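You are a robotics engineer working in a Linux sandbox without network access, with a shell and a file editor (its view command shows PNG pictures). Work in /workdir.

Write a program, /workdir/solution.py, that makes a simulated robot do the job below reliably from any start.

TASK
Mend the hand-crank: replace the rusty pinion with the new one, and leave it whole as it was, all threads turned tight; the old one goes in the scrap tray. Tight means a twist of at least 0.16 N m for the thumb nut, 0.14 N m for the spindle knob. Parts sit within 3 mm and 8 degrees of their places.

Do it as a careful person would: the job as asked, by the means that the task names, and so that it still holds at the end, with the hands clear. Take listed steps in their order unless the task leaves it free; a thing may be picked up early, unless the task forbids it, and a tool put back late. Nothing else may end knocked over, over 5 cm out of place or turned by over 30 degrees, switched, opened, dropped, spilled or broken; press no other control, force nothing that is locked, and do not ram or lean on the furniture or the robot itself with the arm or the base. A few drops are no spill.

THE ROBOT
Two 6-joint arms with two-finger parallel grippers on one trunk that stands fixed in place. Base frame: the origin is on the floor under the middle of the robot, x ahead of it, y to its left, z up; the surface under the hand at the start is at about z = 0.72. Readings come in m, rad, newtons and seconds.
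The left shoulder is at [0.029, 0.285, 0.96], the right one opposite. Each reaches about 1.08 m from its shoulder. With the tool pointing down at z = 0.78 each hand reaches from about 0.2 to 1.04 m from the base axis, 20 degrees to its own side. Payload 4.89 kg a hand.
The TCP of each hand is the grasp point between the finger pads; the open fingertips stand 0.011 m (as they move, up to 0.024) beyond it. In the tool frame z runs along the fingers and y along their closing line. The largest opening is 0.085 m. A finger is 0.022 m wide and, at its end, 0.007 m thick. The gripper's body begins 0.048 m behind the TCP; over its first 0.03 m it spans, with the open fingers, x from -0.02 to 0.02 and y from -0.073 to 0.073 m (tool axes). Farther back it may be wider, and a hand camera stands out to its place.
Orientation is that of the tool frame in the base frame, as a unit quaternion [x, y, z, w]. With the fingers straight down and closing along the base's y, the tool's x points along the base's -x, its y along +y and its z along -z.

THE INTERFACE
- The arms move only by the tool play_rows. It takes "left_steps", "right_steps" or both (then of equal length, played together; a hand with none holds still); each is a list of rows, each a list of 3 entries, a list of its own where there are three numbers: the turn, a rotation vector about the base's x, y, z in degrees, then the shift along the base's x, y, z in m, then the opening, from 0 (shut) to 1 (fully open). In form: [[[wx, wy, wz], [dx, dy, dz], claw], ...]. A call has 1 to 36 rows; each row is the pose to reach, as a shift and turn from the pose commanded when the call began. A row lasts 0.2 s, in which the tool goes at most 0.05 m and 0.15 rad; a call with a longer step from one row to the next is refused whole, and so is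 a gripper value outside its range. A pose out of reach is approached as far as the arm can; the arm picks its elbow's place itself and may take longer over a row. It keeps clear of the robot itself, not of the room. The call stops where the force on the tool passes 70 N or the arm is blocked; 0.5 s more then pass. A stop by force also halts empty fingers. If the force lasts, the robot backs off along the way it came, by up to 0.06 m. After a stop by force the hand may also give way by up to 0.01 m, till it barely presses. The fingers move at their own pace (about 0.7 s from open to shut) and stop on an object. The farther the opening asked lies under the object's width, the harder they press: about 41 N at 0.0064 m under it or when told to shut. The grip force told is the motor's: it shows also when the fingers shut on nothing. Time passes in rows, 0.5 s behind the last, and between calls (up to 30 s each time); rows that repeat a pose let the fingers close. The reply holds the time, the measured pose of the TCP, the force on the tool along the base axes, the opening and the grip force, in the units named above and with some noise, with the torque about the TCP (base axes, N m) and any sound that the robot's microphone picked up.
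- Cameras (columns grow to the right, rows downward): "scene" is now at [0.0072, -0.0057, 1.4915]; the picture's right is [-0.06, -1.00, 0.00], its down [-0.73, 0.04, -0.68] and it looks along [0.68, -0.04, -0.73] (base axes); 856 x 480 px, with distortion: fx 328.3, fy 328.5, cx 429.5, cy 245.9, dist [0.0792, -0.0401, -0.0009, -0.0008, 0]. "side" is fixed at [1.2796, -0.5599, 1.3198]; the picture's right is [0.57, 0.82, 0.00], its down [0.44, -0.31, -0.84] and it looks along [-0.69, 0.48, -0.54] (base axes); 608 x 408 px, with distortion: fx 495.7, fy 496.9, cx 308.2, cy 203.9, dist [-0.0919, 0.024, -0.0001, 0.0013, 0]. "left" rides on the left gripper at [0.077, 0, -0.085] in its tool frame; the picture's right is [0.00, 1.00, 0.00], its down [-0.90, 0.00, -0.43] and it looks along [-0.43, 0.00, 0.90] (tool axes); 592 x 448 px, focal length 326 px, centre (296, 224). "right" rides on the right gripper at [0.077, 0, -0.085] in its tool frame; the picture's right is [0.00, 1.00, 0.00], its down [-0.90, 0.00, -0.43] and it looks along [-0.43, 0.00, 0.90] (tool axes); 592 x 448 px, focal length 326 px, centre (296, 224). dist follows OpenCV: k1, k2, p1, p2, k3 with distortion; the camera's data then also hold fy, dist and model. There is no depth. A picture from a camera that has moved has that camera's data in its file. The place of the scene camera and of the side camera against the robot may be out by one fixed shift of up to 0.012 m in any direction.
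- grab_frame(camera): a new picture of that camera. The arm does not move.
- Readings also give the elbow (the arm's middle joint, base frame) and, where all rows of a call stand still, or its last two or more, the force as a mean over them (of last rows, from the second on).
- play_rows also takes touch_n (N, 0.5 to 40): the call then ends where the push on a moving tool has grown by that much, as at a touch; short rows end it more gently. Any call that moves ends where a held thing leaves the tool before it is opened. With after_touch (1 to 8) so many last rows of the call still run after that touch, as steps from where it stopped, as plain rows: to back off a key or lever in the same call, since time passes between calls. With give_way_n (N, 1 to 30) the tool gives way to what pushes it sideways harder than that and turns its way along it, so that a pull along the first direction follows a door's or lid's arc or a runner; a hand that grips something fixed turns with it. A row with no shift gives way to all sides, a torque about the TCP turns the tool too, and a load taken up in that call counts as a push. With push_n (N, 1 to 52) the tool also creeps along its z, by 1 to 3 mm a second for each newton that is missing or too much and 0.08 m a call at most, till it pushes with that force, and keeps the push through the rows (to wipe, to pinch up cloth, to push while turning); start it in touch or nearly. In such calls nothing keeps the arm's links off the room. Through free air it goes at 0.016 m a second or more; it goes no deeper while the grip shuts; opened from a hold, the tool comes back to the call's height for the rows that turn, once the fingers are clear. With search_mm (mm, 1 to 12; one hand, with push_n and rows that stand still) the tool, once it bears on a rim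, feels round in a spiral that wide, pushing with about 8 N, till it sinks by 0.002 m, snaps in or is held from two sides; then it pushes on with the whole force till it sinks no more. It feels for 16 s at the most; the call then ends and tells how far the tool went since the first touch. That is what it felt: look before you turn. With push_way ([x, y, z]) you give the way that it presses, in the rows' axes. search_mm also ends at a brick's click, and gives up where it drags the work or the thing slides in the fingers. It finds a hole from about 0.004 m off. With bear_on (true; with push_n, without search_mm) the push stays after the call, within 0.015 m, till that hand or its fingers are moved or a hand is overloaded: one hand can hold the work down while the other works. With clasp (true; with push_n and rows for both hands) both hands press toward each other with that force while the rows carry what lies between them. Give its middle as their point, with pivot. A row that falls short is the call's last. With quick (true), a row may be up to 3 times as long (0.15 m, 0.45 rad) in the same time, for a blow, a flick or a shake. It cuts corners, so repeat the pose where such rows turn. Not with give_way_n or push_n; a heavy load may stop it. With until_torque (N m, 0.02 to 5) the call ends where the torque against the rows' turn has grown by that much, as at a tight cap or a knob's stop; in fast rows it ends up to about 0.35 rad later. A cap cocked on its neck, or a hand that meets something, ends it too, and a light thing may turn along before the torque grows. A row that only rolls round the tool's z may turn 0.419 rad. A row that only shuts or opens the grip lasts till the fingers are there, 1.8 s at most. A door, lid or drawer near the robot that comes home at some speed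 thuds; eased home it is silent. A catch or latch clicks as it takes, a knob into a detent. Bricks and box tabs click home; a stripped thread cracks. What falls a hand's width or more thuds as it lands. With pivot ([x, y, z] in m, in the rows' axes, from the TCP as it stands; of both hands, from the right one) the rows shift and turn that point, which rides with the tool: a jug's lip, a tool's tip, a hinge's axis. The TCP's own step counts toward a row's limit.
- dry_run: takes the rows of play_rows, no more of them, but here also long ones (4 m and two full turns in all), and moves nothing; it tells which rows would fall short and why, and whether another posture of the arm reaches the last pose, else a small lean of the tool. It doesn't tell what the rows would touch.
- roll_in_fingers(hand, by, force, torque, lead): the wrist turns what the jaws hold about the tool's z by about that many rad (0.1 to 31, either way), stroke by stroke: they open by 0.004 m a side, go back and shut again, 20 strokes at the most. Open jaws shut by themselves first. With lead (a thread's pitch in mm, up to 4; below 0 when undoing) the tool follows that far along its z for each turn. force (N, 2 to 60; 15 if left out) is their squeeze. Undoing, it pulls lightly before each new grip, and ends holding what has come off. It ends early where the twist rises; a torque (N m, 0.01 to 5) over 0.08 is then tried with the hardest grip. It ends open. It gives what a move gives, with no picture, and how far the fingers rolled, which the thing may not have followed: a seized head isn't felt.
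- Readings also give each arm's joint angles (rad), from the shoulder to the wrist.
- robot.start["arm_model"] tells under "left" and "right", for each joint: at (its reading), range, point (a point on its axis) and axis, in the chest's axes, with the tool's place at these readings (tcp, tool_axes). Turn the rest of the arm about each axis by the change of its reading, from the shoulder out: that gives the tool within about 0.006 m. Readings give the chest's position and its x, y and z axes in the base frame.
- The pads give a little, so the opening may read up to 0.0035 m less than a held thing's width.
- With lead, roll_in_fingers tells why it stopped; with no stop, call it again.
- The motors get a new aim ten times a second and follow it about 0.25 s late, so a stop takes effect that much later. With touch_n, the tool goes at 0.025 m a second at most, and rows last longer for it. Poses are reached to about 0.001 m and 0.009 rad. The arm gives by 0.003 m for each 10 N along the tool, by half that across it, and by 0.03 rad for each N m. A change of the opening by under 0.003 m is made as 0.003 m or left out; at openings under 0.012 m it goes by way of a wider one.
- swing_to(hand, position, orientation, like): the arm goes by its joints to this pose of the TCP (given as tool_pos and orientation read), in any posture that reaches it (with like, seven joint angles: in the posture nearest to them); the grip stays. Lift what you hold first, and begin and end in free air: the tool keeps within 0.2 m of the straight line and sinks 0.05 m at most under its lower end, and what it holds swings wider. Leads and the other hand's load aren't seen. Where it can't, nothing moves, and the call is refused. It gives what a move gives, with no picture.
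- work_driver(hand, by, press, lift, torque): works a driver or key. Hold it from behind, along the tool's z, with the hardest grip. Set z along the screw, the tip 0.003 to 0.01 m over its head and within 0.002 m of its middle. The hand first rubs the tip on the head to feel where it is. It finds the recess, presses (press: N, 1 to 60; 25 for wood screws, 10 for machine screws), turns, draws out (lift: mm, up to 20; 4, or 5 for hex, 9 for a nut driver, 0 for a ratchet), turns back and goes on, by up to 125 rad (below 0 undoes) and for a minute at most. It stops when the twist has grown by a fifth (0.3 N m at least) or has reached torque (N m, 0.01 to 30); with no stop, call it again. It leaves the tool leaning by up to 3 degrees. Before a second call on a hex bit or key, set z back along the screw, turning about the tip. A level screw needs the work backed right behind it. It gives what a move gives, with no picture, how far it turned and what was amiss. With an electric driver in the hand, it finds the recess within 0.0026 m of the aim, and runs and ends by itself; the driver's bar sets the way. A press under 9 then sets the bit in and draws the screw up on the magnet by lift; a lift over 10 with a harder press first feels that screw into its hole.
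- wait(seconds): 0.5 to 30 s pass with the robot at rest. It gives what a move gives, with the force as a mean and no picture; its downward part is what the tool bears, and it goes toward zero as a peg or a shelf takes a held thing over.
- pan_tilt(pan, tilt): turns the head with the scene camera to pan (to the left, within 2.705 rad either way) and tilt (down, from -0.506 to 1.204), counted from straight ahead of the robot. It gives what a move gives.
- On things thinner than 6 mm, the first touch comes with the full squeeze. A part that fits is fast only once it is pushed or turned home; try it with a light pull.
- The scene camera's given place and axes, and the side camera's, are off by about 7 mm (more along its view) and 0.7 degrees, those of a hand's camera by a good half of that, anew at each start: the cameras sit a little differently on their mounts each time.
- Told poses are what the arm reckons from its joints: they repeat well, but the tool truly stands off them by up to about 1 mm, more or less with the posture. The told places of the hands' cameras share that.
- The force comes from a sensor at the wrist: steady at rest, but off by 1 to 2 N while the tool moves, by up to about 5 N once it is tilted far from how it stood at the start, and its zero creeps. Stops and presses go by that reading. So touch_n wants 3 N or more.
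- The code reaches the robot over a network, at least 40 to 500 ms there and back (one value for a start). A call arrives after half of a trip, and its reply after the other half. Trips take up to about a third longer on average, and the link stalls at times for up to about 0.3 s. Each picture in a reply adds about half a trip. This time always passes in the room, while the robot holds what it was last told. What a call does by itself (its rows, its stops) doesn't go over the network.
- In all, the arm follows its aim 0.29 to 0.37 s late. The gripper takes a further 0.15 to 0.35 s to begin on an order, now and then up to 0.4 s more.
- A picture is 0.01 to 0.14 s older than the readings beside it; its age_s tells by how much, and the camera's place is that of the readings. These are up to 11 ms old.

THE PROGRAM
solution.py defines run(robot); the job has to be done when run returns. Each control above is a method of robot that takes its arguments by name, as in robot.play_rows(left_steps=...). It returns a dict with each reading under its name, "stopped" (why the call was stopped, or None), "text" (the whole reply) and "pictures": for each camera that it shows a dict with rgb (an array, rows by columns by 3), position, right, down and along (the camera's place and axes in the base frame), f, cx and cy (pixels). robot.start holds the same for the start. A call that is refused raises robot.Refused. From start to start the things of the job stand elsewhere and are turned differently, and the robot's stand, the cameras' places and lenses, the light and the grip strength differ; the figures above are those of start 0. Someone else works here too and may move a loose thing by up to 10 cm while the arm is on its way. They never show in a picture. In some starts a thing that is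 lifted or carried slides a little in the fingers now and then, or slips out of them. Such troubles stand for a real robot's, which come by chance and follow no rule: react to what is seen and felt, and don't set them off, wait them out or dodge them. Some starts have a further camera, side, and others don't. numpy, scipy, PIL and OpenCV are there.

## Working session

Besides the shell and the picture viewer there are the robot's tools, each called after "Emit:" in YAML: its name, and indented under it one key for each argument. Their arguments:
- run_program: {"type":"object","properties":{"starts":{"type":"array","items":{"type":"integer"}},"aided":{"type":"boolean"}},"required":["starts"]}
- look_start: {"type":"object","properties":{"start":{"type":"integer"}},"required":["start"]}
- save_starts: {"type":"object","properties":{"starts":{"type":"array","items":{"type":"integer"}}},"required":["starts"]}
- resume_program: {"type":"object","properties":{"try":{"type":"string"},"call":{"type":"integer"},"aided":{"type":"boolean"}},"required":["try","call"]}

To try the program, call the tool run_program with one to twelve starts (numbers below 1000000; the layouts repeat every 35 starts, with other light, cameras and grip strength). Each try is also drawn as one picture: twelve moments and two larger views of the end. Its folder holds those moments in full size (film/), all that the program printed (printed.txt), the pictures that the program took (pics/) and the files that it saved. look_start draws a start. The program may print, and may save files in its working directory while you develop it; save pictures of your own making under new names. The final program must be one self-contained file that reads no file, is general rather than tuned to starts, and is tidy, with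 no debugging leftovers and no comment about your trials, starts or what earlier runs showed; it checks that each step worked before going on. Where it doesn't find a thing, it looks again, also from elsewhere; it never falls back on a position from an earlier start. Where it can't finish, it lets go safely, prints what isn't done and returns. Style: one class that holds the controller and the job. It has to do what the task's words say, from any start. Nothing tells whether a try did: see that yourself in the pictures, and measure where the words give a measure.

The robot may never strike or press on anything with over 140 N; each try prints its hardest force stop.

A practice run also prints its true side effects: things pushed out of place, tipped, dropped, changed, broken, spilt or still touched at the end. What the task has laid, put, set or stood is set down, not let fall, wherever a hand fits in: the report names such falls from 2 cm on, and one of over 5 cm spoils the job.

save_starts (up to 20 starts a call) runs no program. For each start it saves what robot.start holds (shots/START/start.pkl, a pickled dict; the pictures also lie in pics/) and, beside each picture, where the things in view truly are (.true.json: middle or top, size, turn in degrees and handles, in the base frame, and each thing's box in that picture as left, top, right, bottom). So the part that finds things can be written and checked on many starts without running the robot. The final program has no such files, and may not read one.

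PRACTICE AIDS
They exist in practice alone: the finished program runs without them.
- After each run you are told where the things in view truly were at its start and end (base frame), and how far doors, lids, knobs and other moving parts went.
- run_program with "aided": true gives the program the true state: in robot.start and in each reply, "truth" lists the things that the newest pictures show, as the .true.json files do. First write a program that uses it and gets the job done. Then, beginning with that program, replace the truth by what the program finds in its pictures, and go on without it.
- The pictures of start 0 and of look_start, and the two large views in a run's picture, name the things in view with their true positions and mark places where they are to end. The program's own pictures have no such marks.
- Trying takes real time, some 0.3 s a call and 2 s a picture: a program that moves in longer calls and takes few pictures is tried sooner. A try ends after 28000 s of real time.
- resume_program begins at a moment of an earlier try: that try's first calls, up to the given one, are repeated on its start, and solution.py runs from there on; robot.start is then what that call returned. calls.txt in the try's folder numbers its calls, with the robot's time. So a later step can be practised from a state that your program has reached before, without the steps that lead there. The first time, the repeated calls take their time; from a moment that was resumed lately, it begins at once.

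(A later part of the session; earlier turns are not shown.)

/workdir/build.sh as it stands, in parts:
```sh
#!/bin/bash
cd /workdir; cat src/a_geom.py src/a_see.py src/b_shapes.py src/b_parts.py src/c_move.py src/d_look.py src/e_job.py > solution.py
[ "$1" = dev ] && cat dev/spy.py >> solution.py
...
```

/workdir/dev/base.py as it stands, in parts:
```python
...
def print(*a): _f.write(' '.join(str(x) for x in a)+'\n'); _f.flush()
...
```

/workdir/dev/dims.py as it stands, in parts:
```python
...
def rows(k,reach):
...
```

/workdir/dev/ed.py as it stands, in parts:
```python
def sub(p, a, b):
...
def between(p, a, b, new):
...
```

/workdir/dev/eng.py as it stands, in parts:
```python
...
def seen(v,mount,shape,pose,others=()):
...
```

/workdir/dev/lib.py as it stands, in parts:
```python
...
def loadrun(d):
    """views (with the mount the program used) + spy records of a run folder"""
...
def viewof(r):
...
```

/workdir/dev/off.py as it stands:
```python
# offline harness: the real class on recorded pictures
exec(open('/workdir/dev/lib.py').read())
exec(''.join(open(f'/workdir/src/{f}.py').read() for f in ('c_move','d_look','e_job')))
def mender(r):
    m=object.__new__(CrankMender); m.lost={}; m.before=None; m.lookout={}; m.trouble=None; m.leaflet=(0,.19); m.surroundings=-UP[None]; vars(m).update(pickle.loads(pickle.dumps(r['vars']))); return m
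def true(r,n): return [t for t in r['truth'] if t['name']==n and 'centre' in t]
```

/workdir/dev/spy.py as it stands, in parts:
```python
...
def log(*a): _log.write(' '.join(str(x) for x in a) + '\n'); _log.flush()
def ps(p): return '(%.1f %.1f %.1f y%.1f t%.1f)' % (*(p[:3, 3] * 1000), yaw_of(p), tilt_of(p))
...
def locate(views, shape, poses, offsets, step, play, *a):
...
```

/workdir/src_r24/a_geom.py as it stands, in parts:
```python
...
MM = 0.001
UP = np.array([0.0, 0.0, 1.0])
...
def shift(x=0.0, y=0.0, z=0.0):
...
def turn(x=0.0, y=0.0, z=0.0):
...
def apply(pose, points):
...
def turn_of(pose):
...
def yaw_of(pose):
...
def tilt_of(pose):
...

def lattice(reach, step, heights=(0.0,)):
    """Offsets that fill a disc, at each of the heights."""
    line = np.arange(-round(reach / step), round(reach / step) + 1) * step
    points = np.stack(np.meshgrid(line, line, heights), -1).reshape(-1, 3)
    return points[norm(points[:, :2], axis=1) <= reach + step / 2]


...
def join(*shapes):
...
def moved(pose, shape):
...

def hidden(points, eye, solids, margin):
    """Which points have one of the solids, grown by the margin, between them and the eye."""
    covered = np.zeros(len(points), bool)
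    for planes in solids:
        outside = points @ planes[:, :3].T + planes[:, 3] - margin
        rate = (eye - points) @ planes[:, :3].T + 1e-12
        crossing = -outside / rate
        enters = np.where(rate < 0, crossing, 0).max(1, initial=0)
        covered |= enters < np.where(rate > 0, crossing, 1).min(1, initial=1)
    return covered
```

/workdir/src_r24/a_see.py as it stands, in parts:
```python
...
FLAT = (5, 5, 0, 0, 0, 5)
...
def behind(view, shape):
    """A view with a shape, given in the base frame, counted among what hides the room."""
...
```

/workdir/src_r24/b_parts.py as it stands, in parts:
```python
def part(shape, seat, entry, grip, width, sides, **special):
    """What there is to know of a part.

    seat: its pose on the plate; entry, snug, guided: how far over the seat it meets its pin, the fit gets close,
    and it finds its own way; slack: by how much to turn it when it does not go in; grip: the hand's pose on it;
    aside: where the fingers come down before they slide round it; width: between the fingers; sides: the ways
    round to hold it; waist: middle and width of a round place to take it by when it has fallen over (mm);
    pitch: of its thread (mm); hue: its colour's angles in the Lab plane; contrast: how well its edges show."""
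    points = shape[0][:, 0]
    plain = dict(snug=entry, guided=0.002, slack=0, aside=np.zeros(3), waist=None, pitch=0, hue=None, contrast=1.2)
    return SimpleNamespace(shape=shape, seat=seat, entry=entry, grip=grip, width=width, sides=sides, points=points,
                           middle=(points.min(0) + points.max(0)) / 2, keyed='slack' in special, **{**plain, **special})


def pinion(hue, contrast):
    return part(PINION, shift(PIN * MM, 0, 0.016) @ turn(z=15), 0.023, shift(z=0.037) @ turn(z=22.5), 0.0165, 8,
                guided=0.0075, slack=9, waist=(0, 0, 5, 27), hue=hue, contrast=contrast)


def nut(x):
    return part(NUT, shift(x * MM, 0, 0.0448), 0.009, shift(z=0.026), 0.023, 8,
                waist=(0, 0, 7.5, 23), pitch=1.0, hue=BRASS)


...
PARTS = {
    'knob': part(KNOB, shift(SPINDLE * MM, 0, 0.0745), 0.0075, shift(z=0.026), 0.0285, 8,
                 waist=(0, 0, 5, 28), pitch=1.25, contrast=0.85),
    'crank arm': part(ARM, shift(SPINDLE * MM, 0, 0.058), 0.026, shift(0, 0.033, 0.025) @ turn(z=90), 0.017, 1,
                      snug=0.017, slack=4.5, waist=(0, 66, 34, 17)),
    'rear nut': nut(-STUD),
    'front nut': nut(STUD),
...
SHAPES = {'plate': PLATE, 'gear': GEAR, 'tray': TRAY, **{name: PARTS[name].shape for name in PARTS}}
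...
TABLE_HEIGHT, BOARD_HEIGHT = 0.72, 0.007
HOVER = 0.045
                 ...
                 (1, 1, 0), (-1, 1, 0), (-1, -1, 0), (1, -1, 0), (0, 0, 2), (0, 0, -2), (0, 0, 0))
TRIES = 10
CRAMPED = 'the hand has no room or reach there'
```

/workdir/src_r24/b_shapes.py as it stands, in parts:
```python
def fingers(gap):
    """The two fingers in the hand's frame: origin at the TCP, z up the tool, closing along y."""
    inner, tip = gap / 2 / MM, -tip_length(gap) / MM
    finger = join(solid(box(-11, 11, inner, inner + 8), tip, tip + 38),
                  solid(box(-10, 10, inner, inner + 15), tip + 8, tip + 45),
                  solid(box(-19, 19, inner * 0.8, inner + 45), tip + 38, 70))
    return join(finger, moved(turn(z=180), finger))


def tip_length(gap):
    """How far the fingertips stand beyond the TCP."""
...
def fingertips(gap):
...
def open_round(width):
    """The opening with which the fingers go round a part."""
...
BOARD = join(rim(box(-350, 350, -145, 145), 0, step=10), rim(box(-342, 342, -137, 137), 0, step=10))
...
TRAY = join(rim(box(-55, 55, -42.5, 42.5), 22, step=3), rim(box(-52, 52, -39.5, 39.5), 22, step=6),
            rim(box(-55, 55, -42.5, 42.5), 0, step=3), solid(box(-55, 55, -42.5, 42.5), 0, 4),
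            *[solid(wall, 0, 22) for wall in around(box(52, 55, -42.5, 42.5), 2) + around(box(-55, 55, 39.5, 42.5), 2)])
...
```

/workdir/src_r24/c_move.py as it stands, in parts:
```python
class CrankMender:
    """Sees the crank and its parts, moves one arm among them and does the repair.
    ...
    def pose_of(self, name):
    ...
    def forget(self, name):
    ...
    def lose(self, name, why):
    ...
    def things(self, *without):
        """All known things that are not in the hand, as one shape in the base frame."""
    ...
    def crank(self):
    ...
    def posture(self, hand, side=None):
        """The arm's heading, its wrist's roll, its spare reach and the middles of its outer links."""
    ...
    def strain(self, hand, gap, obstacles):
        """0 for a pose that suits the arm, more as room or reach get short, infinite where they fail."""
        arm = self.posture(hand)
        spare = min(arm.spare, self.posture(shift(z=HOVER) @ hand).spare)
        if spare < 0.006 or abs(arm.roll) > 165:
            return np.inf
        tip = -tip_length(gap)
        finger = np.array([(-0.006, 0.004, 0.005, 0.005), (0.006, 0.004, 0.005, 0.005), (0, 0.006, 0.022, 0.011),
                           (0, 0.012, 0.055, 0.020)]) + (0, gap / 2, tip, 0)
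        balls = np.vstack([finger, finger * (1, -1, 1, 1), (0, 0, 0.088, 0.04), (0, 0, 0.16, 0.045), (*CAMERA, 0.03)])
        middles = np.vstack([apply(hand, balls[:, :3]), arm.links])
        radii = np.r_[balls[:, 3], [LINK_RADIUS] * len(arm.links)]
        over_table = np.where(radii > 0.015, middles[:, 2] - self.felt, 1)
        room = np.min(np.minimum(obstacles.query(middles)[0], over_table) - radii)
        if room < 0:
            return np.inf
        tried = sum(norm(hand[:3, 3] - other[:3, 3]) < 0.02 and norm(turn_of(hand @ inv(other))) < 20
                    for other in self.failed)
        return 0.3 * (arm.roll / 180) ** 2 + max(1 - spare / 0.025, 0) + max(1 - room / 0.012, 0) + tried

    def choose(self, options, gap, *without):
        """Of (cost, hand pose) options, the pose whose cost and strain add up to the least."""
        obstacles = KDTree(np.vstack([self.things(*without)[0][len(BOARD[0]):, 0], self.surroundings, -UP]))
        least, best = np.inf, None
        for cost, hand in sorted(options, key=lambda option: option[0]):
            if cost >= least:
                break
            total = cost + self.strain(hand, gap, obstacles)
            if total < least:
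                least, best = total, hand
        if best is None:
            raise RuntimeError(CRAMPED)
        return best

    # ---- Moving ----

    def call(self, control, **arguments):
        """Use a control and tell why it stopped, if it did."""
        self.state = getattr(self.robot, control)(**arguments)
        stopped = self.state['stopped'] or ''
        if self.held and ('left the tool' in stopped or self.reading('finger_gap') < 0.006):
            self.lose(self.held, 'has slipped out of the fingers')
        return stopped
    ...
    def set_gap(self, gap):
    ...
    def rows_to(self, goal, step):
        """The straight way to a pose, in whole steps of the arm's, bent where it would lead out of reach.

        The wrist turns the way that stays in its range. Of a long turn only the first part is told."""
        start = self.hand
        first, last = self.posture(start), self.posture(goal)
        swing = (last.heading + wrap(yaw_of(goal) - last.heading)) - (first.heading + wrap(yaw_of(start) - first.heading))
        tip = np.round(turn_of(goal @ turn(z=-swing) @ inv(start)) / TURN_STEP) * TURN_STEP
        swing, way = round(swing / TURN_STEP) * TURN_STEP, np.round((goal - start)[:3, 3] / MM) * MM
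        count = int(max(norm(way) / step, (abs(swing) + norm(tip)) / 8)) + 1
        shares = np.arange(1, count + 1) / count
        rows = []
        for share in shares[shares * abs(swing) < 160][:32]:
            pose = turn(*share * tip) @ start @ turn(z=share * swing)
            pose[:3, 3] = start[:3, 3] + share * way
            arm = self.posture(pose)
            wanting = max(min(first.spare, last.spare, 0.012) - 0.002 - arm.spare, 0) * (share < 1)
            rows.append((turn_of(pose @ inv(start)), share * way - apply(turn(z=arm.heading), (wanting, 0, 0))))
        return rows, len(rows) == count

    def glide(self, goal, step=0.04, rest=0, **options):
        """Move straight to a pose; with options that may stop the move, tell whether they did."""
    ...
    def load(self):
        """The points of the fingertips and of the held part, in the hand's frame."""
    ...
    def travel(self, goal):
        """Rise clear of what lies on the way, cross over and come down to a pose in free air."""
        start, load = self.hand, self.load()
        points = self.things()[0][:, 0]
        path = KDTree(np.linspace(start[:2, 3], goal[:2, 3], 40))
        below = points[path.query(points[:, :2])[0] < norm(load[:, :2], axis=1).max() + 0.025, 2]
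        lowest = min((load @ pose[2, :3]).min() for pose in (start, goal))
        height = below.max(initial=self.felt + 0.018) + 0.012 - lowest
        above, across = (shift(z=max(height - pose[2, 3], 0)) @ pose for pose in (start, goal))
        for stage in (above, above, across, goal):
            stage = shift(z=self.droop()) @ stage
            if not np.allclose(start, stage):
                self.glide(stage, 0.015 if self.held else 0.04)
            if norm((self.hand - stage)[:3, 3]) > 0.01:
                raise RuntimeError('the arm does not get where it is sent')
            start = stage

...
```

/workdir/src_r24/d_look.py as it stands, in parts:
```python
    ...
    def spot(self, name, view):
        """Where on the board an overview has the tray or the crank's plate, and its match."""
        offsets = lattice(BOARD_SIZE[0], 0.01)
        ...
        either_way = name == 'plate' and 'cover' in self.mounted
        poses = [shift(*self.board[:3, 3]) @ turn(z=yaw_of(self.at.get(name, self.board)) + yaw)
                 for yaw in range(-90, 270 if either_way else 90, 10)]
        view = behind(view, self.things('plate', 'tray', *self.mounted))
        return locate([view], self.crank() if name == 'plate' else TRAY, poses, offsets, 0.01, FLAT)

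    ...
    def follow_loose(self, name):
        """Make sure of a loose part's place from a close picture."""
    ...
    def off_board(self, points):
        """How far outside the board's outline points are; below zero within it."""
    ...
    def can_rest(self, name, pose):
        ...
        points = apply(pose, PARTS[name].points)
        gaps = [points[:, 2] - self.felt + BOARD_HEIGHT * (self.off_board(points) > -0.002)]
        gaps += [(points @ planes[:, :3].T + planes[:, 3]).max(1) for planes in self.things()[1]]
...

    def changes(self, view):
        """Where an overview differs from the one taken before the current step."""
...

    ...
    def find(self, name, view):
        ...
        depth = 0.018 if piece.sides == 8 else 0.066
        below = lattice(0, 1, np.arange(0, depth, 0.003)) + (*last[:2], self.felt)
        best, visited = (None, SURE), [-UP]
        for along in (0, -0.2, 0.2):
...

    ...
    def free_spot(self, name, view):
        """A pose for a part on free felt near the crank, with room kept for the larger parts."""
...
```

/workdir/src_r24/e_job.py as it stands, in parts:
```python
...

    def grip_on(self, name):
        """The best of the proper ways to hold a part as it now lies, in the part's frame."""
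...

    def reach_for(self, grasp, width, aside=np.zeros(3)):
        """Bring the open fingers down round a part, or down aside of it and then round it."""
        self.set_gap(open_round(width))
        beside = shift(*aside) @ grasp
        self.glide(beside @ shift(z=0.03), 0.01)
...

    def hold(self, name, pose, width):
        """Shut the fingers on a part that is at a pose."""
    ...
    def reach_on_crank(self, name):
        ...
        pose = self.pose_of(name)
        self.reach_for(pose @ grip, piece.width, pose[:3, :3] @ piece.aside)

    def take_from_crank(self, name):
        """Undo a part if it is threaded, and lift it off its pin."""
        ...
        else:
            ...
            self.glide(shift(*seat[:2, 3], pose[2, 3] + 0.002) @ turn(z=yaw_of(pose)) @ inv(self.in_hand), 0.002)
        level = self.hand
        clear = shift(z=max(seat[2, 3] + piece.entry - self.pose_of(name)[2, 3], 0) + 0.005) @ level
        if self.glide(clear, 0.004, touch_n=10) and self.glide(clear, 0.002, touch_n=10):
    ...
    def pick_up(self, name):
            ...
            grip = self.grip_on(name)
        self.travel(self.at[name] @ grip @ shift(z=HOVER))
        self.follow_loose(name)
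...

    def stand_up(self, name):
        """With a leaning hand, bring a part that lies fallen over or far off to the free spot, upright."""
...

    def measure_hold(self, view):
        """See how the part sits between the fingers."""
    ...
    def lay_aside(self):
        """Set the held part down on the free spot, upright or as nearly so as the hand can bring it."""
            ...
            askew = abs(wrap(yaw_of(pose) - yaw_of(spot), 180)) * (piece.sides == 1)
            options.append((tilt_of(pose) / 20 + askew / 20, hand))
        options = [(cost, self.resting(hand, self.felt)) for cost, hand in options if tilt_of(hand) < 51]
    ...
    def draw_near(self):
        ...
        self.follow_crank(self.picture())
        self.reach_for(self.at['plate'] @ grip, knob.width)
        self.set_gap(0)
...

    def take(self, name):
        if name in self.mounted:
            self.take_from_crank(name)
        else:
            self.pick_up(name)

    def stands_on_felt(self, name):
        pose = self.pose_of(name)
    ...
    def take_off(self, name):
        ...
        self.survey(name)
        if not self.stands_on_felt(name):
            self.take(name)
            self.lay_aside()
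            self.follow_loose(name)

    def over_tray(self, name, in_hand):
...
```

View /workdir/m0.png

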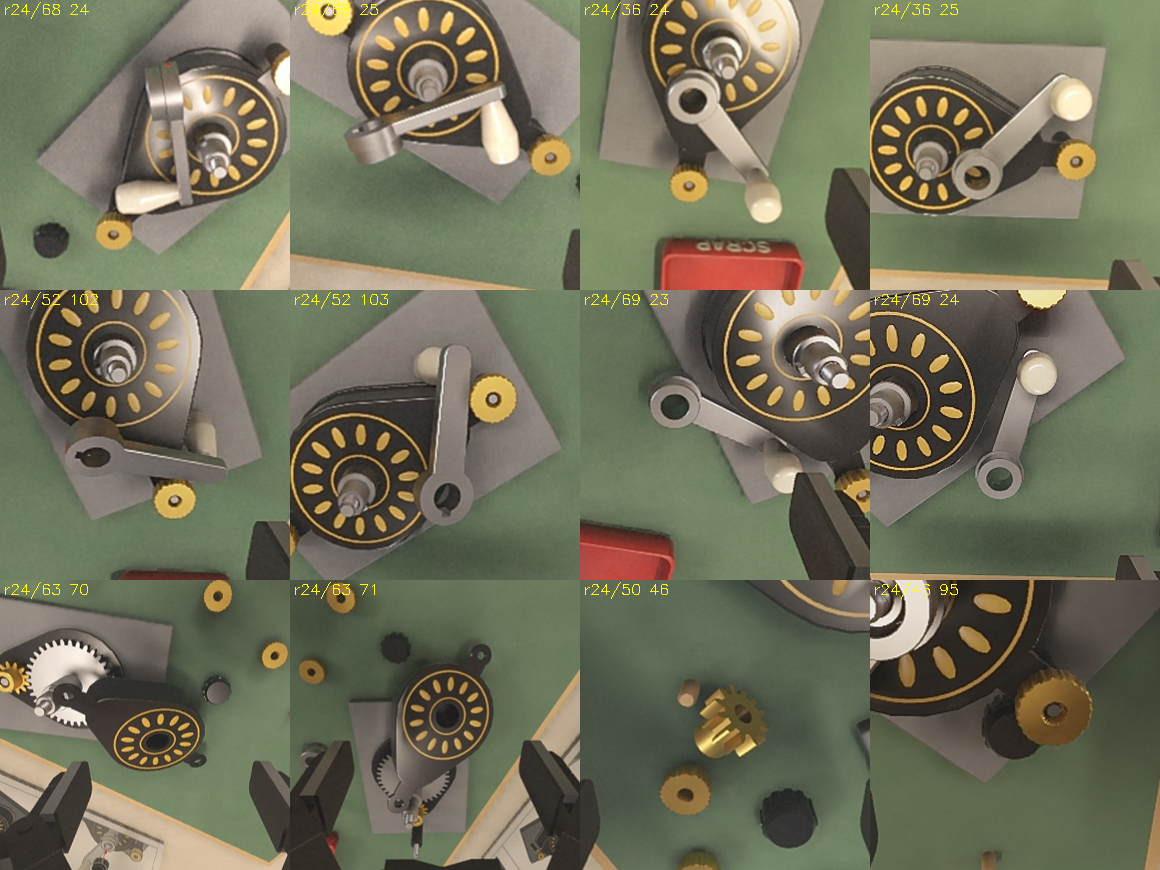

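```bash
cd /workdir && for s in 65 66 40 69 52; do echo == $s; grep -E "set_gap<hold|set_gap<release.*g[2-4]|stood up|not get where|PIC.*overview.*LOST" data/r24/$s/log.txt | grep -B3 -A1 -E "stood up|not get" | grep -v "^--" | sed -E 's/ w[0-9]+ / /; s/.*LOST/L/; s/ F\[.*\]//; s/set_gap<//; s/TROUBLE.*up/UP/; s/^ +//; s/\.[0-9]([ )])/\1/g; s/^t[0-9]+ //; s/\/[0-9]+ *$//' | tr '\n' ';' | cut -c1-1500; echo; done; grep -B5 "not get where" data/r24/66/log.txt | cut -c1-150
```

```text
== 65
L crank arm [0.823, -0.023, 0.74] tilt86;hold (860 -14 755 y-56 t15) g19.2;release (728 20 772 y119 t24) g30.8;UP;L crank arm [0.754, 0.048, 0.74] tilt86;hold (713 46 755 y121 t39) g19.2;release (814 -6 772 y120 t40) g30.8;UP;L crank arm [0.839, 0.02, 0.749] tilt0;L knob [0.798, -0.106, 0.787] tilt47;hold (791 -103 800 y163 t44) g26.0;release (830 1 751 y56 t2) g38.0;UP;L knob [0.834, 0.006, 0.734] tilt0;

== 66
L front nut [0.782, -0.119, 0.733] tilt180;hold (788 -125 752 y-44 t50) g23.6;release (513 42 752 y119 t40) g34.4;UP;L front nut [0.505, 0.059, 0.738] tilt90;hold (499 67 753 y121 t44) g22.0;release (750 -121 752 y44 t40) g34.4;UP;L front nut [0.762, -0.111, 0.733] tilt0;L crank arm [0.729, 0.076, 0.741] tilt108;hold (763 93 752 y95 t10) g19.2;release (637 -23 767 y-0 t39) g31.6;UP;L crank arm [0.648, 0.014, 0.74] tilt86;hold (663 -21 754 y-2 t25) g19.2;release (566 46 770 y-179 t49) g31.2;UP;TROUBLE the arm does not get where it is sent;L crank arm [0.56, 0.011, 0.749] tilt0;

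== 40
L knob [0.606, -0.109, 0.727] tilt180;hold (614 -105 743 y29 t50) g25.9;release (727 -11 751 y-0 t39) g38.2;UP;L knob [0.744, -0.013, 0.74] tilt90;hold (745 -13 755 y-0 t19) g25.9;release (836 -19 751 y44 t40) g38.2;UP;L knob [0.841, -0.017, 0.734] tilt0;L crank arm [0.727, 0.03, 0.745] tilt100;hold (716 -8 751 y-167 t45) g19.1;release (655 53 770 y14 t45) g31.0;UP;L crank arm [0.669, 0.022, 0.749] tilt0;release (997 47 769 y-88 t29) g28.4;hold (636 100 753 y-60 t9) g26.6;release (796 -16 753 y-31 t9) g38.5;UP;L new pinion [0.796, -0.016, 0.738] tilt0;

== 69
release (787 -27 795 y-29 t0) g41.3;hold (792 -26 787 y-14 t19) g19.2;release (451 -87 776 y31 t19) g31.7;UP;L crank arm [0.467, -0.119, 0.749] tilt0;release (803 -25 770 y135 t34) g47.2;hold (799 -21 765 y-30 t20) g23.7;release (829 -95 752 y44 t40) g34.4;UP;L front nut [0.848, -0.076, 0.733] tilt180;hold (841 -83 752 y-135 t50) g22.1;release (606 13 752 y30 t40) g33.9;UP;L front nut [0.609, 0.015, 0.733] tilt0;L rear nut [0.783, 0.011, 0.778] tilt0;hold (779 -102 752 y-44 t50) g23.7;release (817 -107 752 y45 t40) g35.2;UP;L rear nut [0.783, 0.011, 0.778] tilt0;hold (833 -92 754 y42 t10) g22.1;release (774 -132 752 y30 t40) g33.9;UP;L rear nut [0.783, 0.011, 0.778] tilt0;

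== 52
L rusty pinion [0.851, -0.093, 0.738] tilt110;hold (848 -91 755 y-37 t15) g26.4;release (499 -87 752 y60 t39) g38.8;UP;L rusty pinion [0.512, -0.057, 0.739] tilt109;hold (511 -55 755 y48 t39) g26.4;release (903 -149 752 y45 t39) g38.8;UP;L rusty pinion [0.907, -0.149, 0.738] tilt0;

TROUBLE the crank arm has been stood up
  t1984 w4105 set_gap<release (599.9 45.9 799.3 y-179.4 t49.9) F[-0.5, -0.1, 2.1] g85.3/0 
  t1986 w4107 release<let_go (632.4 45.3 828.3 y-179.5 t49.8) F[-0.4, -0.2, 2.2] g85.3/0 
  t1987 w4109 set_gap<release (632.2 45.2 828.2 y-179.5 t49.8) F[-0.3, -0.2, 2.2] g85.3/0 
  t1988 w4110 travel<_slippy (632.2 45.2 828.2 y-179.5 t49.8) F[-0.3, 0.0, 2.2] g85.3/0 
TROUBLE the arm does not get where it is sent
```

```bash
cd /workdir && cat > dev/ik.py <<'E'
exec(open('/workdir/dev/off.py').read())
d=pickle.load(open('shots/31/start.pkl','rb')); M=d['arm_model']['right']; chest=np.array(d['chest position'])
def fk(q):
    T=np.eye(4)
    for a,p,ax,qq in zip(M['at'],M['point'],M['axis'],q): T=T@shift(*p)@turn(*np.degrees(np.array(ax)*(qq-a)))@shift(*-np.array(p))
    t=shift(*M['tcp']); t[:3,:3]=np.array(M['tool_axes']).T
    return shift(*chest)@T@t@turn(y=180)
def ik(h):
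    f=lambda q:np.r_[(fk(q)-h)[:3].ravel(),(q[2]-M['at'][2])*10]
    r=least_squares(f,np.array(M['at'])); return r.x.round(2),round(r.cost,6)
if __name__=='__main__':
    print(M['range'],M['at'])
    for p in ((.632,.045,.828),(.632,.045,.848),(.566,.046,.77)):
        h=shift(*p)@turn(y=49.8)@turn(z=-179.5); print(ik(h)); m=CrankMender(SimpleNamespace(start=d)); print(m.posture(h).spare,m.posture(h).roll)
E
python3 dev/ik.py; grep -A8 "not get where" data/r24/66/log.txt | cut -c1-150;  grep -n -E "^ *[0-9]+ .*198[6-9]\." runs/024_start66/calls.txt | cut -c1-400 | head -5
```

```text
[[-2.96706, 2.96706], [-1.65806, 1.95477], [0.0, 0.0], [0.03491, 2.86234], [-1.15192, 4.76475], [-2.96706, 2.96706], [-3.05433, 3.05433]] [0.16511, 0.0178, 0.0, 1.78949, 1.80799, 1.5708, 0.16633]
(array([ 0.4 ,  1.49, -0.  , -0.08,  0.58,  1.27,  3.4 ]), np.float64(0.0))
0.0008348822837523917 165.25661739279573
(array([0.4 , 1.43, 0.  , 0.  , 0.6 , 1.27, 3.4 ]), np.float64(2e-06))
-0.0018023116070120526 165.25661739279573
(array([ 0.43,  1.14, -0.  ,  0.78,  1.11,  1.25,  3.42]), np.float64(0.0))
0.061851923088313776 163.93103467074178
TROUBLE the arm does not get where it is sent
  t1989 w4111 set_gap<release (632.2 45.3 828.2 y-179.5 t49.8) F[-0.3, -0.1, 2.1] g85.3/0 
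  t1990 w4112 release<let_go (633.4 44.5 829.9 y-179.5 t49.6) F[0.2, 0.2, 1.8] g85.3/0 
  t1990 w4113 set_gap<release (633.4 44.6 830.0 y-179.5 t49.6) F[0.1, 0.2, 2.0] g85.3/0 
  t1992 w4115 travel<_slippy (632.9 44.4 838.7 y-179.6 t49.5) F[-0.7, -0.3, 1.8] g85.3/0 
  t1997 w4122 travel<_slippy (794.5 -80.1 1057.0 y92.1 t0.4) F[-0.7, 0.4, 1.3] g85.3/0 
   PIC 100 overview LOST crank arm [0.56, 0.011, 0.749] tilt0
    locate spot plate (789.0 -17.8 726.8 y-17.9 t0.0) q=0.80 d  0.9s
  t2002 w4132 travel<_slippy (585.4 -37.4 860.2 y125.7 t0.3) F[0.1, 0.2, 1.2] g85.3/0 
623:623 1986.7 s play_rows
624:624 1987.6 s play_rows
625:625 1988.6 s play_rows
626:626 1989.5 s play_rows
```

```bash
cd /workdir && cat > /tmp/e.py <<'E'
exec(open('/workdir/dev/ed.py').read())
sub('a_geom','''def hidden(points, eye''','''def clearance(points, solids):
    """About how near the nearest of the points comes to any of the solids; below zero inside one."""
    return min((points @ planes[:, :3].T + planes[:, 3]).max(1).min() for planes in solids)


def hidden(points, eye''')
sub('a_geom','''def lattice(''','''def level_frame(way):
    """The turn whose y axis points a given way and whose z axis is as nearly up as it can be."""
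    return turn(z=np.degrees(np.arctan2(-way[0], way[1]))) @ turn(x=np.degrees(np.arctan2(way[2], norm(way[:2]))))


def cheapest(options, surcharge):
    """Of (cost, option) pairs, the option whose cost and surcharge add up to the least."""
    least, best = np.inf, None
    for cost, option in sorted(options, key=lambda pair: pair[0]):
        if cost >= least:
            break
        total = cost + surcharge(option)
        if total < least:
            least, best = total, option
    if best is None:
        raise RuntimeError(CRAMPED)
    return best


def lattice(''')
sub('b_shapes',"tip + 8, tip + 45","tip + 6, tip + 45")
# parts
sub('b_parts',"waist: middle and width of a round place to take it by when it has fallen over (mm);","pinches: middle, width (mm) and axis of the places to take it by when it has fallen, without\n    an axis where it is round;")
sub('b_parts',"waist=None,","pinches=(),")
sub('b_parts',"waist=(0, 0, 5, 27), hue","pinches=(((0, 0, 5), 27, None), ((0, 0, 18), 16.5, None), ((0, 0, 11.5), 23, 2)),\n                hue")
sub('b_parts',"waist=(0, 0, 7.5, 23)","pinches=(((0, 0, 7.5), 23, None), ((0, 0, 6), 12, 2))")
sub('b_parts',"waist=(0, 0, 5, 28)","pinches=(((0, 0, 5), 28, None), ((0, 0, 7.4), 15, 2))")
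sub('b_parts',"slack=4.5, waist=(0, 66, 34, 17))","slack=4.5,\n                      pinches=(((0, 66, 34), 18, None), ((0, 0, 8), 30, None), ((0, 33, 4), 17, 0), ((0, 43, 4), 16, 0)))")
sub('b_parts',"TRIES = 10","TRIES = 15")
# choosing
sub('c_move','''        tried = sum(norm(hand[:3, 3] - other[:3, 3]) < 0.02 and norm(turn_of(hand @ inv(other))) < 20
                    for other in self.failed)''','''        tried = sum(np.sum(np.abs(np.diag(inv(other) @ hand)[1:3]) > 0.94)
                    for other in self.failed if norm((hand - other)[:3, 3]) < 0.025)''')
between('c_move','    def choose(self','    # ---- Moving','''    def obstacles(self, *without):
        return KDTree(np.vstack([self.things(*without)[0][len(BOARD[0]):, 0], self.surroundings, -UP]))

    def choose(self, options, gap, *without):
        """Of (cost, hand pose) options, the pose whose cost and strain add up to the least."""
        obstacles = self.obstacles(*without)
        return cheapest(options, lambda hand: self.strain(hand, gap, obstacles))

    def within_reach(self, hand, spare=0.005):
        """A hand pose drawn towards the shoulder as far as the arm needs."""
        arm = self.posture(hand)
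        return shift(*apply(turn(z=arm.heading), (min(arm.spare - spare, 0), 0, 0))) @ hand

''')
between('c_move','            arm = self.posture(pose)\n','        return rows, len','''            if share < 1:
                pose = self.within_reach(pose, min(first.spare, last.spare, 0.012) - 0.002)
            rows.append((turn_of(pose @ inv(start)), (pose - start)[:3, 3]))
''')
sub('c_move',"above, across = (shift(z=max(height - pose[2, 3], 0)) @ pose for pose in (start, goal))","above, across = (self.within_reach(shift(z=height - pose[2, 3]) @ pose) if pose[2, 3] < height else pose\n                         for pose in (start, goal))")
# looking
sub('d_look','''        poses = [shift(*self.board[:3, 3]) @ turn(z=yaw_of(self.at.get(name, self.board)) + yaw)
                 for yaw in range(-90, 270 if either_way else 90, 10)]
        view = behind(view, self.things('plate', 'tray', *self.mounted))
        return locate([view], self.crank() if name == 'plate' else TRAY, poses, offsets, 0.01, FLAT)''','''        shape, last = self.crank() if name == 'plate' else TRAY, self.at.get(name, self.board)
        poses = [shift(*self.board[:3, 3]) @ turn(z=yaw_of(last) + yaw) for yaw in range(-90, 90 + 180 * either_way, 10)]
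        views = [behind(view, self.things('plate', 'tray', *self.mounted))]
        return max(locate(views, shape, poses, offsets, 0.01, FLAT),
                   locate(views, shape, [last], lattice(0.004, 0.004), 0.004, FLAT), key=lambda entry: entry[1])''')
between('d_look','        gaps = [points[:, 2]','    def changes','''        heights = points[:, 2] - self.felt + BOARD_HEIGHT * (self.off_board(points) > -0.002)
        return -0.002 < min(heights.min(), clearance(points, self.things()[1])) < 0.003

''')
sub('d_look','''        below = lattice(0, 1, np.arange(0, depth, 0.003)) + (*last[:2], self.felt)
''','''        plumb = lattice(0, 1, np.arange(0, 0.2, 0.003)) + (*last[:2], self.felt)
        below = plumb[~hidden(plumb, last + UP, self.things()[1], 0)][:round(depth / 0.003)]
''')
# handling
between('e_job','    def grip_on(self','    def reach_for','''    def proper_grasps(self, name):
        """The hand's poses on a part as it now lies, each with a cost."""
        piece, pose = PARTS[name], self.pose_of(name)
        return [(1, pose @ piece.grip @ turn(z=180)),
                *((0, pose @ turn(z=360 * i / piece.sides) @ piece.grip) for i in range(piece.sides))]

    def grip_on(self, name):
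        """The best of the proper ways to hold a part, in the part's frame."""
        return inv(self.pose_of(name)) @ self.choose(self.proper_grasps(name), open_round(PARTS[name].width), name)

    def pinches_on(self, name):
        """All ways to take hold of a fallen part: (cost, (hand pose, width, opening))."""
        piece, pose = PARTS[name], self.at[name]
        ground = apply(pose, piece.points)[:, 2].min()
        for (cost, hand), higher in product(self.proper_grasps(name), (0, 0.002)):
            if tilt_of(hand) < 51:
                yield cost + 250 * higher - 0.5, (hand @ shift(z=higher), piece.width, open_round(piece.width))
        level = level_frame(pose[:3, 2])
        for rank, (middle, width, axis) in enumerate(piece.pinches):
            middle, width = apply(pose, np.array(middle) * MM), width * MM
            ways = [(level @ turn(y=spin))[:3, 0] for spin in range(0, 180, 15)] if axis is None else [pose[:3, axis]]
            frames = [shift(*middle) @ level_frame(way) for way in ways if abs(way[2]) < 0.6]
            for frame, tip, aside, depth in product(frames, range(-50, 51, 10), (-5, 0, 5), (8, 3)):
                hand = frame @ turn(y=tip) @ shift((aside - tip / 10) * MM, 0, tip_length(width) - depth * MM)
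                lift = max(ground + 0.0015 - apply(hand, fingertips(open_round(width)))[:, 2].min(), 0)
                if lift < 0.007:
                    cost = (tilt_of(inv(hand) @ pose) / 25 + min(rank, 1) + 2 * (axis == 2) + abs(frame[2, 1])
                            + abs(aside) / 8 + (8 - depth) / 6)
                    for way_round, play in product((0, 180), (12, 6)):
                        yield cost + (12 - play) / 8, (shift(z=lift) @ hand @ turn(z=way_round), width, width + play * MM)

    def best_pinch(self, name):
        """The way to take a fallen part that leaves room for the fingers, and for the part to come away."""
        obstacles, (edges, solids) = self.obstacles(name), self.things(name)
        own = apply(self.at[name], PARTS[name].points)

        def surcharge(option):
            hand, _, gap = option
            strain, jaws = self.strain(hand, gap, obstacles), moved(hand, fingers(gap))[1]
            if (np.isinf(strain) or clearance(own, jaws) < 0 or clearance(edges[:, 0], jaws) < 0.0008
                    or clearance(apply(hand, fingertips(gap)), solids) < 0):
                return np.inf
            way_out = 0.02 * hand[:3, 2] + np.arange(0, 0.07, 0.006)[:, None] * UP
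            return strain + 2 * (clearance((own[::5, None] + way_out).reshape(-1, 3), solids) < 0)

        return cheapest(self.pinches_on(name), surcharge)

''')
sub('e_job','''    def reach_for(self, grasp, width, aside''','''    def reach_for(self, grasp, gap, aside''')
sub('e_job','''        self.set_gap(open_round(width))
        beside''','''        self.set_gap(gap)
        beside''')
s=open('/workdir/src/e_job.py').read()
s=s.replace("self.reach_for(pose @ grip, piece.width,","self.reach_for(pose @ grip, open_round(piece.width),").replace("@ grip, knob.width)","@ grip, open_round(knob.width))")
open('/workdir/src/e_job.py','w').write(s)
between('e_job','        level = self.hand\n','        self.travel(self.at[name] @ grip @','''        self.draw_out(shift(z=max(seat[2, 3] + piece.entry - self.pose_of(name)[2, 3], 0) + 0.005) @ self.hand)

    def draw_out(self, *goals):
        """Bring the held part through some hand poses, and back if it catches on something."""
        start = self.hand
        for goal in goals:
            if self.glide(goal, 0.004, touch_n=10) and self.glide(goal, 0.002, touch_n=10):
                self.glide(start, 0.004, touch_n=10)
                self.failed.append(start)
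                self.lose(self.held, 'does not come away')

    def pick_up(self, name):
        """Take a loose part by its proper grip and lift it; bring it to free felt first if need be."""
        piece = PARTS[name]
        try:
            grip = self.grip_on(name) if self.stands_on_felt(name) else None
        except RuntimeError:
            grip = None
        if grip is None:
            self.retrieve(name)
            grip = self.grip_on(name)
''')
between('e_job','    def stand_up(self','    def measure_hold','''    def retrieve(self, name):
        """Bring a part that has fallen, or lies too far off, to the free spot; a leaning hand turns it upright."""
        pose = self.at[name]
        grasp, width, gap = self.best_pinch(name)
        self.travel(grasp @ shift(z=HOVER))
        try:
            self.reach_for(grasp, gap, pose[:3, :3] @ PARTS[name].aside)
        except RuntimeError:
            self.lose(name, 'cannot be got at')
        self.hold(name, pose, width)
        out = self.hand @ shift(z=0.02)
        self.draw_out(out, self.within_reach(shift(z=0.04) @ out))
        self.lay_aside()
        if not self.stands_on_felt(name):
            self.lose(name, 'may not be standing yet')

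''')
sub('e_job','''        if not self.stands_on_felt(name):
            self.take(name)
            self.lay_aside()
            self.follow_loose(name)
''','''        if self.stands_on_felt(name):
            return
        if name in self.mounted:
            self.take_from_crank(name)
            self.lay_aside()
        else:
            self.retrieve(name)
        self.follow_loose(name)
''')
sub('e_job','''            options.append((tilt_of(pose) / 20 + askew / 20, hand))''','''            fall = max(apply(pose, piece.middle)[2] - apply(pose, piece.points)[:, 2].min() - piece.middle[2] - 0.008, 0)
            options.append((tilt_of(pose) / 12 + askew / 20 + fall / 0.001, hand))''')
between('e_job','    def take(self, name):','    def stands_on_felt','')
sub('e_job','''        self.take(name)
''','''        if name in self.mounted:
            self.take_from_crank(name)
        else:
            self.pick_up(name)
''')
E
python3 /tmp/e.py; ./build.sh dev; cat > dev/t_pinch.py <<'E'
# plan the retrieval for every recorded fallen part
import sys; A=sys.argv[1:]; sys.argv=sys.argv[:1]
exec(open('/workdir/dev/showset.py').read())
import re; seen=[]; ims=[]; n=0
for d in sorted(sum((glob.glob('data/'+a) for a in A),[])):
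    R=loadrun(d); name=None
    for l in open(d+'/log.txt'):
        if l.startswith('STEP'): name=' '.join(l.split()[2:])
        if 'PIC' not in l or name not in PARTS: continue
        k=int(l.split()[1]); r=R[k]; m=mender(r)
        if name not in m.at or m.stands_on_felt(name) or r['by']!='overview' or any(np.allclose(m.at[name],s,atol=.15) and norm((m.at[name]-s)[:3,3])<.003 for s in seen): continue
        seen.append(m.at[name]); m.failed=[]; t=time.time(); pose=m.at[name]; o='%s:%d %s t%d z%d'%(d[5:],k,name.split()[-1],tilt_of(pose),(pose[2,3]-m.felt)*1e3)
        try:
            h,w,g=m.best_pinch(name); o+=' lean%d rel%d w%d+%d'%(tilt_of(h)+.5,tilt_of(inv(h)@pose),w*1e3+.5,(g-w)*1e3+.5)
            m.refuge=m.free_spot(name,viewof(r)); m.forget(name); m.held=name; m.in_hand=inv(h)@pose; m.held_width=w; m.reading=lambda n:w
            def sd(hand):
                global o; m.at[name]=hand@m.in_hand; o+=' > lean%d t%d'%(tilt_of(hand)+.5,tilt_of(m.at[name]))
            m.set_down=sd; m.lay_aside()
        except RuntimeError as e: o+=' FAIL'
        n+=1; print(o,'%.0fs'%(time.time()-t),end=' | ' if n%2 else '\n')
E
python3 dev/t_pinch.py 'r24/*' 'r21/*'
```

```text
1606 solution.py
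r21/14:126 arm t98 z3 lean50 rel48 w18+12 > lean45 t3 1s | r21/16:143 arm t12 z0 lean13 rel0 w17+12 > lean0 t0 1s
r21/19:270 cover t179 z32 FAIL 0s | r21/2:68 knob t165 z51 FAIL 1s
r21/8:152 knob t170 z51 FAIL 1s | r21/8:190 arm t12 z0 lean13 rel0 w17+12 > lean0 t0 1s
r21/8:218 cover t175 z19 FAIL 0s | r21/9:90 arm t9 z0 lean9 rel0 w17+12 > lean0 t0 1s
r24/36:26 arm t0 z44 lean0 rel0 w18+12 > lean0 t0 1s | r24/40:35 knob t175 z6 lean50 rel125 w28+12 > lean40 t85 1s
r24/40:40 knob t89 z12 lean20 rel69 w28+12 > lean40 t29 1s | r24/40:52 arm t101 z27 lean40 rel61 w18+12 > lean50 t11 0s
r24/40:71 pinion t29 z10 lean30 rel0 w17+12 > lean0 t0 1s | r24/41:30 arm t85 z14 lean40 rel45 w18+12 > lean46 t0 1s
r24/41:45 nut t0 z44 lean1 rel0 w23+12 > lean0 t0 1s | r24/41:56 pinion t24 z10 lean25 rel0 w17+12 > lean0 t0 1s
r24/41:96 arm t87 z25 lean40 rel47 w18+12 > lean47 t0 0s | r24/46:47 pinion t0 z11 lean0 rel0 w17+12 > lean0 t0 1s
r24/46:51 pinion t0 z4 lean0 rel0 w17+12 > lean0 t0 0s | r24/46:93 knob t1 z11 lean20 rel20 w28+12 > lean21 t0 1s
r24/50:48 pinion t109 z15 lean51 rel60 w27+12 > lean40 t20 0s | r24/52:40 pinion t110 z16 lean34 rel93 w27+12 > lean40 t53 1s
r24/52:46 pinion t108 z16 lean33 rel79 w27+12 > lean40 t39 1s | r24/52:56 pinion t24 z9 lean25 rel0 w17+12 > lean0 t0 1s
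r24/52:57 pinion t25 z0 lean26 rel0 w17+12 > lean0 t0 0s | r24/52:76 cover t9 z6 lean9 rel0 w82+3 > lean0 t0 0s
r24/52:104 arm t159 z64 lean36 rel150 w30+12 > lean25 t125 4s | r24/63:40 pinion t0 z11 lean1 rel0 w17+12 > lean0 t0 0s
r24/63:44 pinion t9 z6 lean10 rel0 w17+12 > lean0 t0 0s | r24/63:53 pinion t107 z15 lean50 rel57 w27+12 > lean40 t17 0s
r24/63:73 cover t22 z16 lean22 rel0 w82+3 > lean0 t0 0s | r24/64:44 pinion t0 z4 lean0 rel0 w17+12 > lean0 t0 0s
r24/64:53 pinion t0 z11 lean0 rel0 w17+12 > lean0 t0 0s | r24/64:72 cover t14 z10 lean14 rel0 w82+3 > lean0 t0 0s
r24/64:103 arm t96 z15 lean50 rel46 w18+12 > lean47 t0 0s | r24/65:29 arm t86 z14 lean52 rel36 w18+12 > lean35 t1 0s
r24/65:34 arm t87 z15 lean40 rel47 w18+12 > lean40 t7 0s | r24/65:53 pinion t15 z7 lean15 rel0 w17+12 > lean0 t0 0s
r24/65:62 pinion t0 z-6 lean0 rel0 w17+12 > lean0 t0 0s | r24/65:116 knob t48 z54 lean40 rel8 w28+12 > lean8 t0 0s
r24/66:31 nut t179 z12 lean50 rel130 w23+12 > lean40 t90 1s | r24/66:36 nut t90 z11 lean52 rel40 w23+12 > lean40 t0 0s
r24/66:59 pinion t25 z10 lean25 rel0 w17+12 > lean0 t0 1s | r24/66:92 arm t107 z22 lean24 rel88 w18+12 > lean45 t43 0s
r24/66:98 arm t87 z15 lean30 rel57 w18+12 > lean50 t7 0s | r24/68:26 arm t86 z59 lean52 rel36 w18+12 > lean35 t1 1s
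r24/69:25 arm t0 z10 lean0 rel0 w18+12 > lean0 t0 1s | r24/69:57 pinion t10 z6 lean10 rel0 w17+12 > lean0 t0 0s
r24/69:85 nut t178 z22 lean20 rel161 w23+12 > lean40 t121 1s | r24/69:101 nut t179 z11 lean50 rel129 w23+12 > lean40 t89 0s
r24/69:119 nut t178 z11 lean50 rel131 w23+12 > lean40 t91 0s | r24/69:125 nut t89 z10 lean10 rel79 w23+12 > lean40 t39 0s
```

```bash
cd /workdir && cat > /tmp/t.py <<'E'
exec(open('/workdir/dev/off.py').read())
def old(m,name,tip,w):
    pose=m.at[name]; mid=apply(pose,np.array(PARTS[name].pinches[0][0])*MM); tw=np.degrees(np.arctan2(pose[1,2],pose[0,2]))
    return shift(*mid)@turn(z=tw)@turn(y=tip)@shift(-.006*np.sin(np.radians(tip)),0,.016)
def rep(m,name,h,g):
    jaws=moved(h,fingers(g))[1]
    print(ps(h),{n:[round(clearance(apply(m.pose_of(n),SHAPES[n][0][:,0]),[j])*1e3,1) for j in jaws] for n in (*m.at,*m.mounted) if clearance(apply(m.pose_of(n),SHAPES[n][0][:,0]),jaws)<.005})
np.set_printoptions(legacy='1.25')
R=loadrun('data/r24/68'); m=mender(R[26]); n='crank arm'; h=old(m,n,50,17); rep(m,n,h,.029); h[:3,3]=.7222,-.1271,.8076; rep(m,n,h,.029); h,w,g=m.best_pinch(n); rep(m,n,h,g)
R=loadrun('data/r24/36'); m=mender(R[27]); h=m.at[n]@PARTS[n].grip; rep(m,n,h,.029); h[2,3]=.8016; rep(m,n,h,.029);  h,w,g=m.best_pinch(n); rep(m,n,h,g)
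R=loadrun('data/r24/50'); m=mender(R[49]); n='new pinion'; h=old(m,n,40,27); rep(m,n,h,.039); h[:3,3]=.6914,.0274,.7651; rep(m,n,h,.039)
for i in range(6): h,w,g=m.best_pinch(n); m.failed.append(h); print(ps(h),w,g,h[:3,1].round(2))
E
python3 /tmp/t.py
```

```text
(717.5 -115.9 794.9 y-66.1 t50.0) {'plate': [2.4, 3.4, 15.1, 13.2, 15.2, 33.5], 'front nut': [-3.7, -3.7, 7.1, 27.3, 27.3, 24.4], 'cover': [-0.2, 3.3, 16.5, 0.8, 3.2, 26.1]}
(722.2 -127.1 807.6 y-66.1 t50.0) {'plate': [4.3, 5.3, 32.6, 26.2, 32.2, 33.9], 'front nut': [0.3, 3.5, 24.5, 27.6, 27.6, 27.7]}
(712.0 -114.7 802.2 y-58.1 t51.6) {'cover': [9.4, 12.0, 22.3, 4.1, 3.7, 24.3]}
(711.2 -120.5 797.4 y48.1 t0.3) {'plate': [20.6, 20.6, 21.8, 7.5, 4.2, 29.1], 'front nut': [39.1, 39.1, 36.2, 2.1, -3.3, 27.3], 'cover': [0.9, 6.8, 38.6, 1.2, 7.1, 38.6]}
(711.2 -120.5 801.6 y48.1 t0.3) {'plate': [20.6, 20.6, 21.8, 11.2, 4.2, 33.3], 'front nut': [39.1, 39.1, 36.2, 2.1, -0.4, 31.6]}
(733.2 -96.0 822.5 y15.7 t0.1) {}
(687.6 33.9 756.8 y-62.2 t40.0) {}
(691.4 27.4 765.1 y-62.2 t40.0) {}
(684.5 30.8 758.1 y-60.9 t51.4) 0.027 0.039 [0.9  0.37 0.24]
(690.3 37.9 760.1 y-60.8 t32.9) 0.027 0.039 [ 0.81  0.53 -0.24]
(682.8 34.0 760.1 y-63.7 t32.9) 0.027 0.039 [0.9  0.37 0.24]
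(688.4 41.0 759.3 y-58.3 t17.2) 0.027 0.039 [ 0.81  0.53 -0.24]
(684.5 30.8 758.1 y-60.9 t51.4) 0.027 0.039 [0.9  0.37 0.24]
(690.3 37.9 760.1 y-60.8 t32.9) 0.027 0.039 [ 0.81  0.53 -0.24]
```

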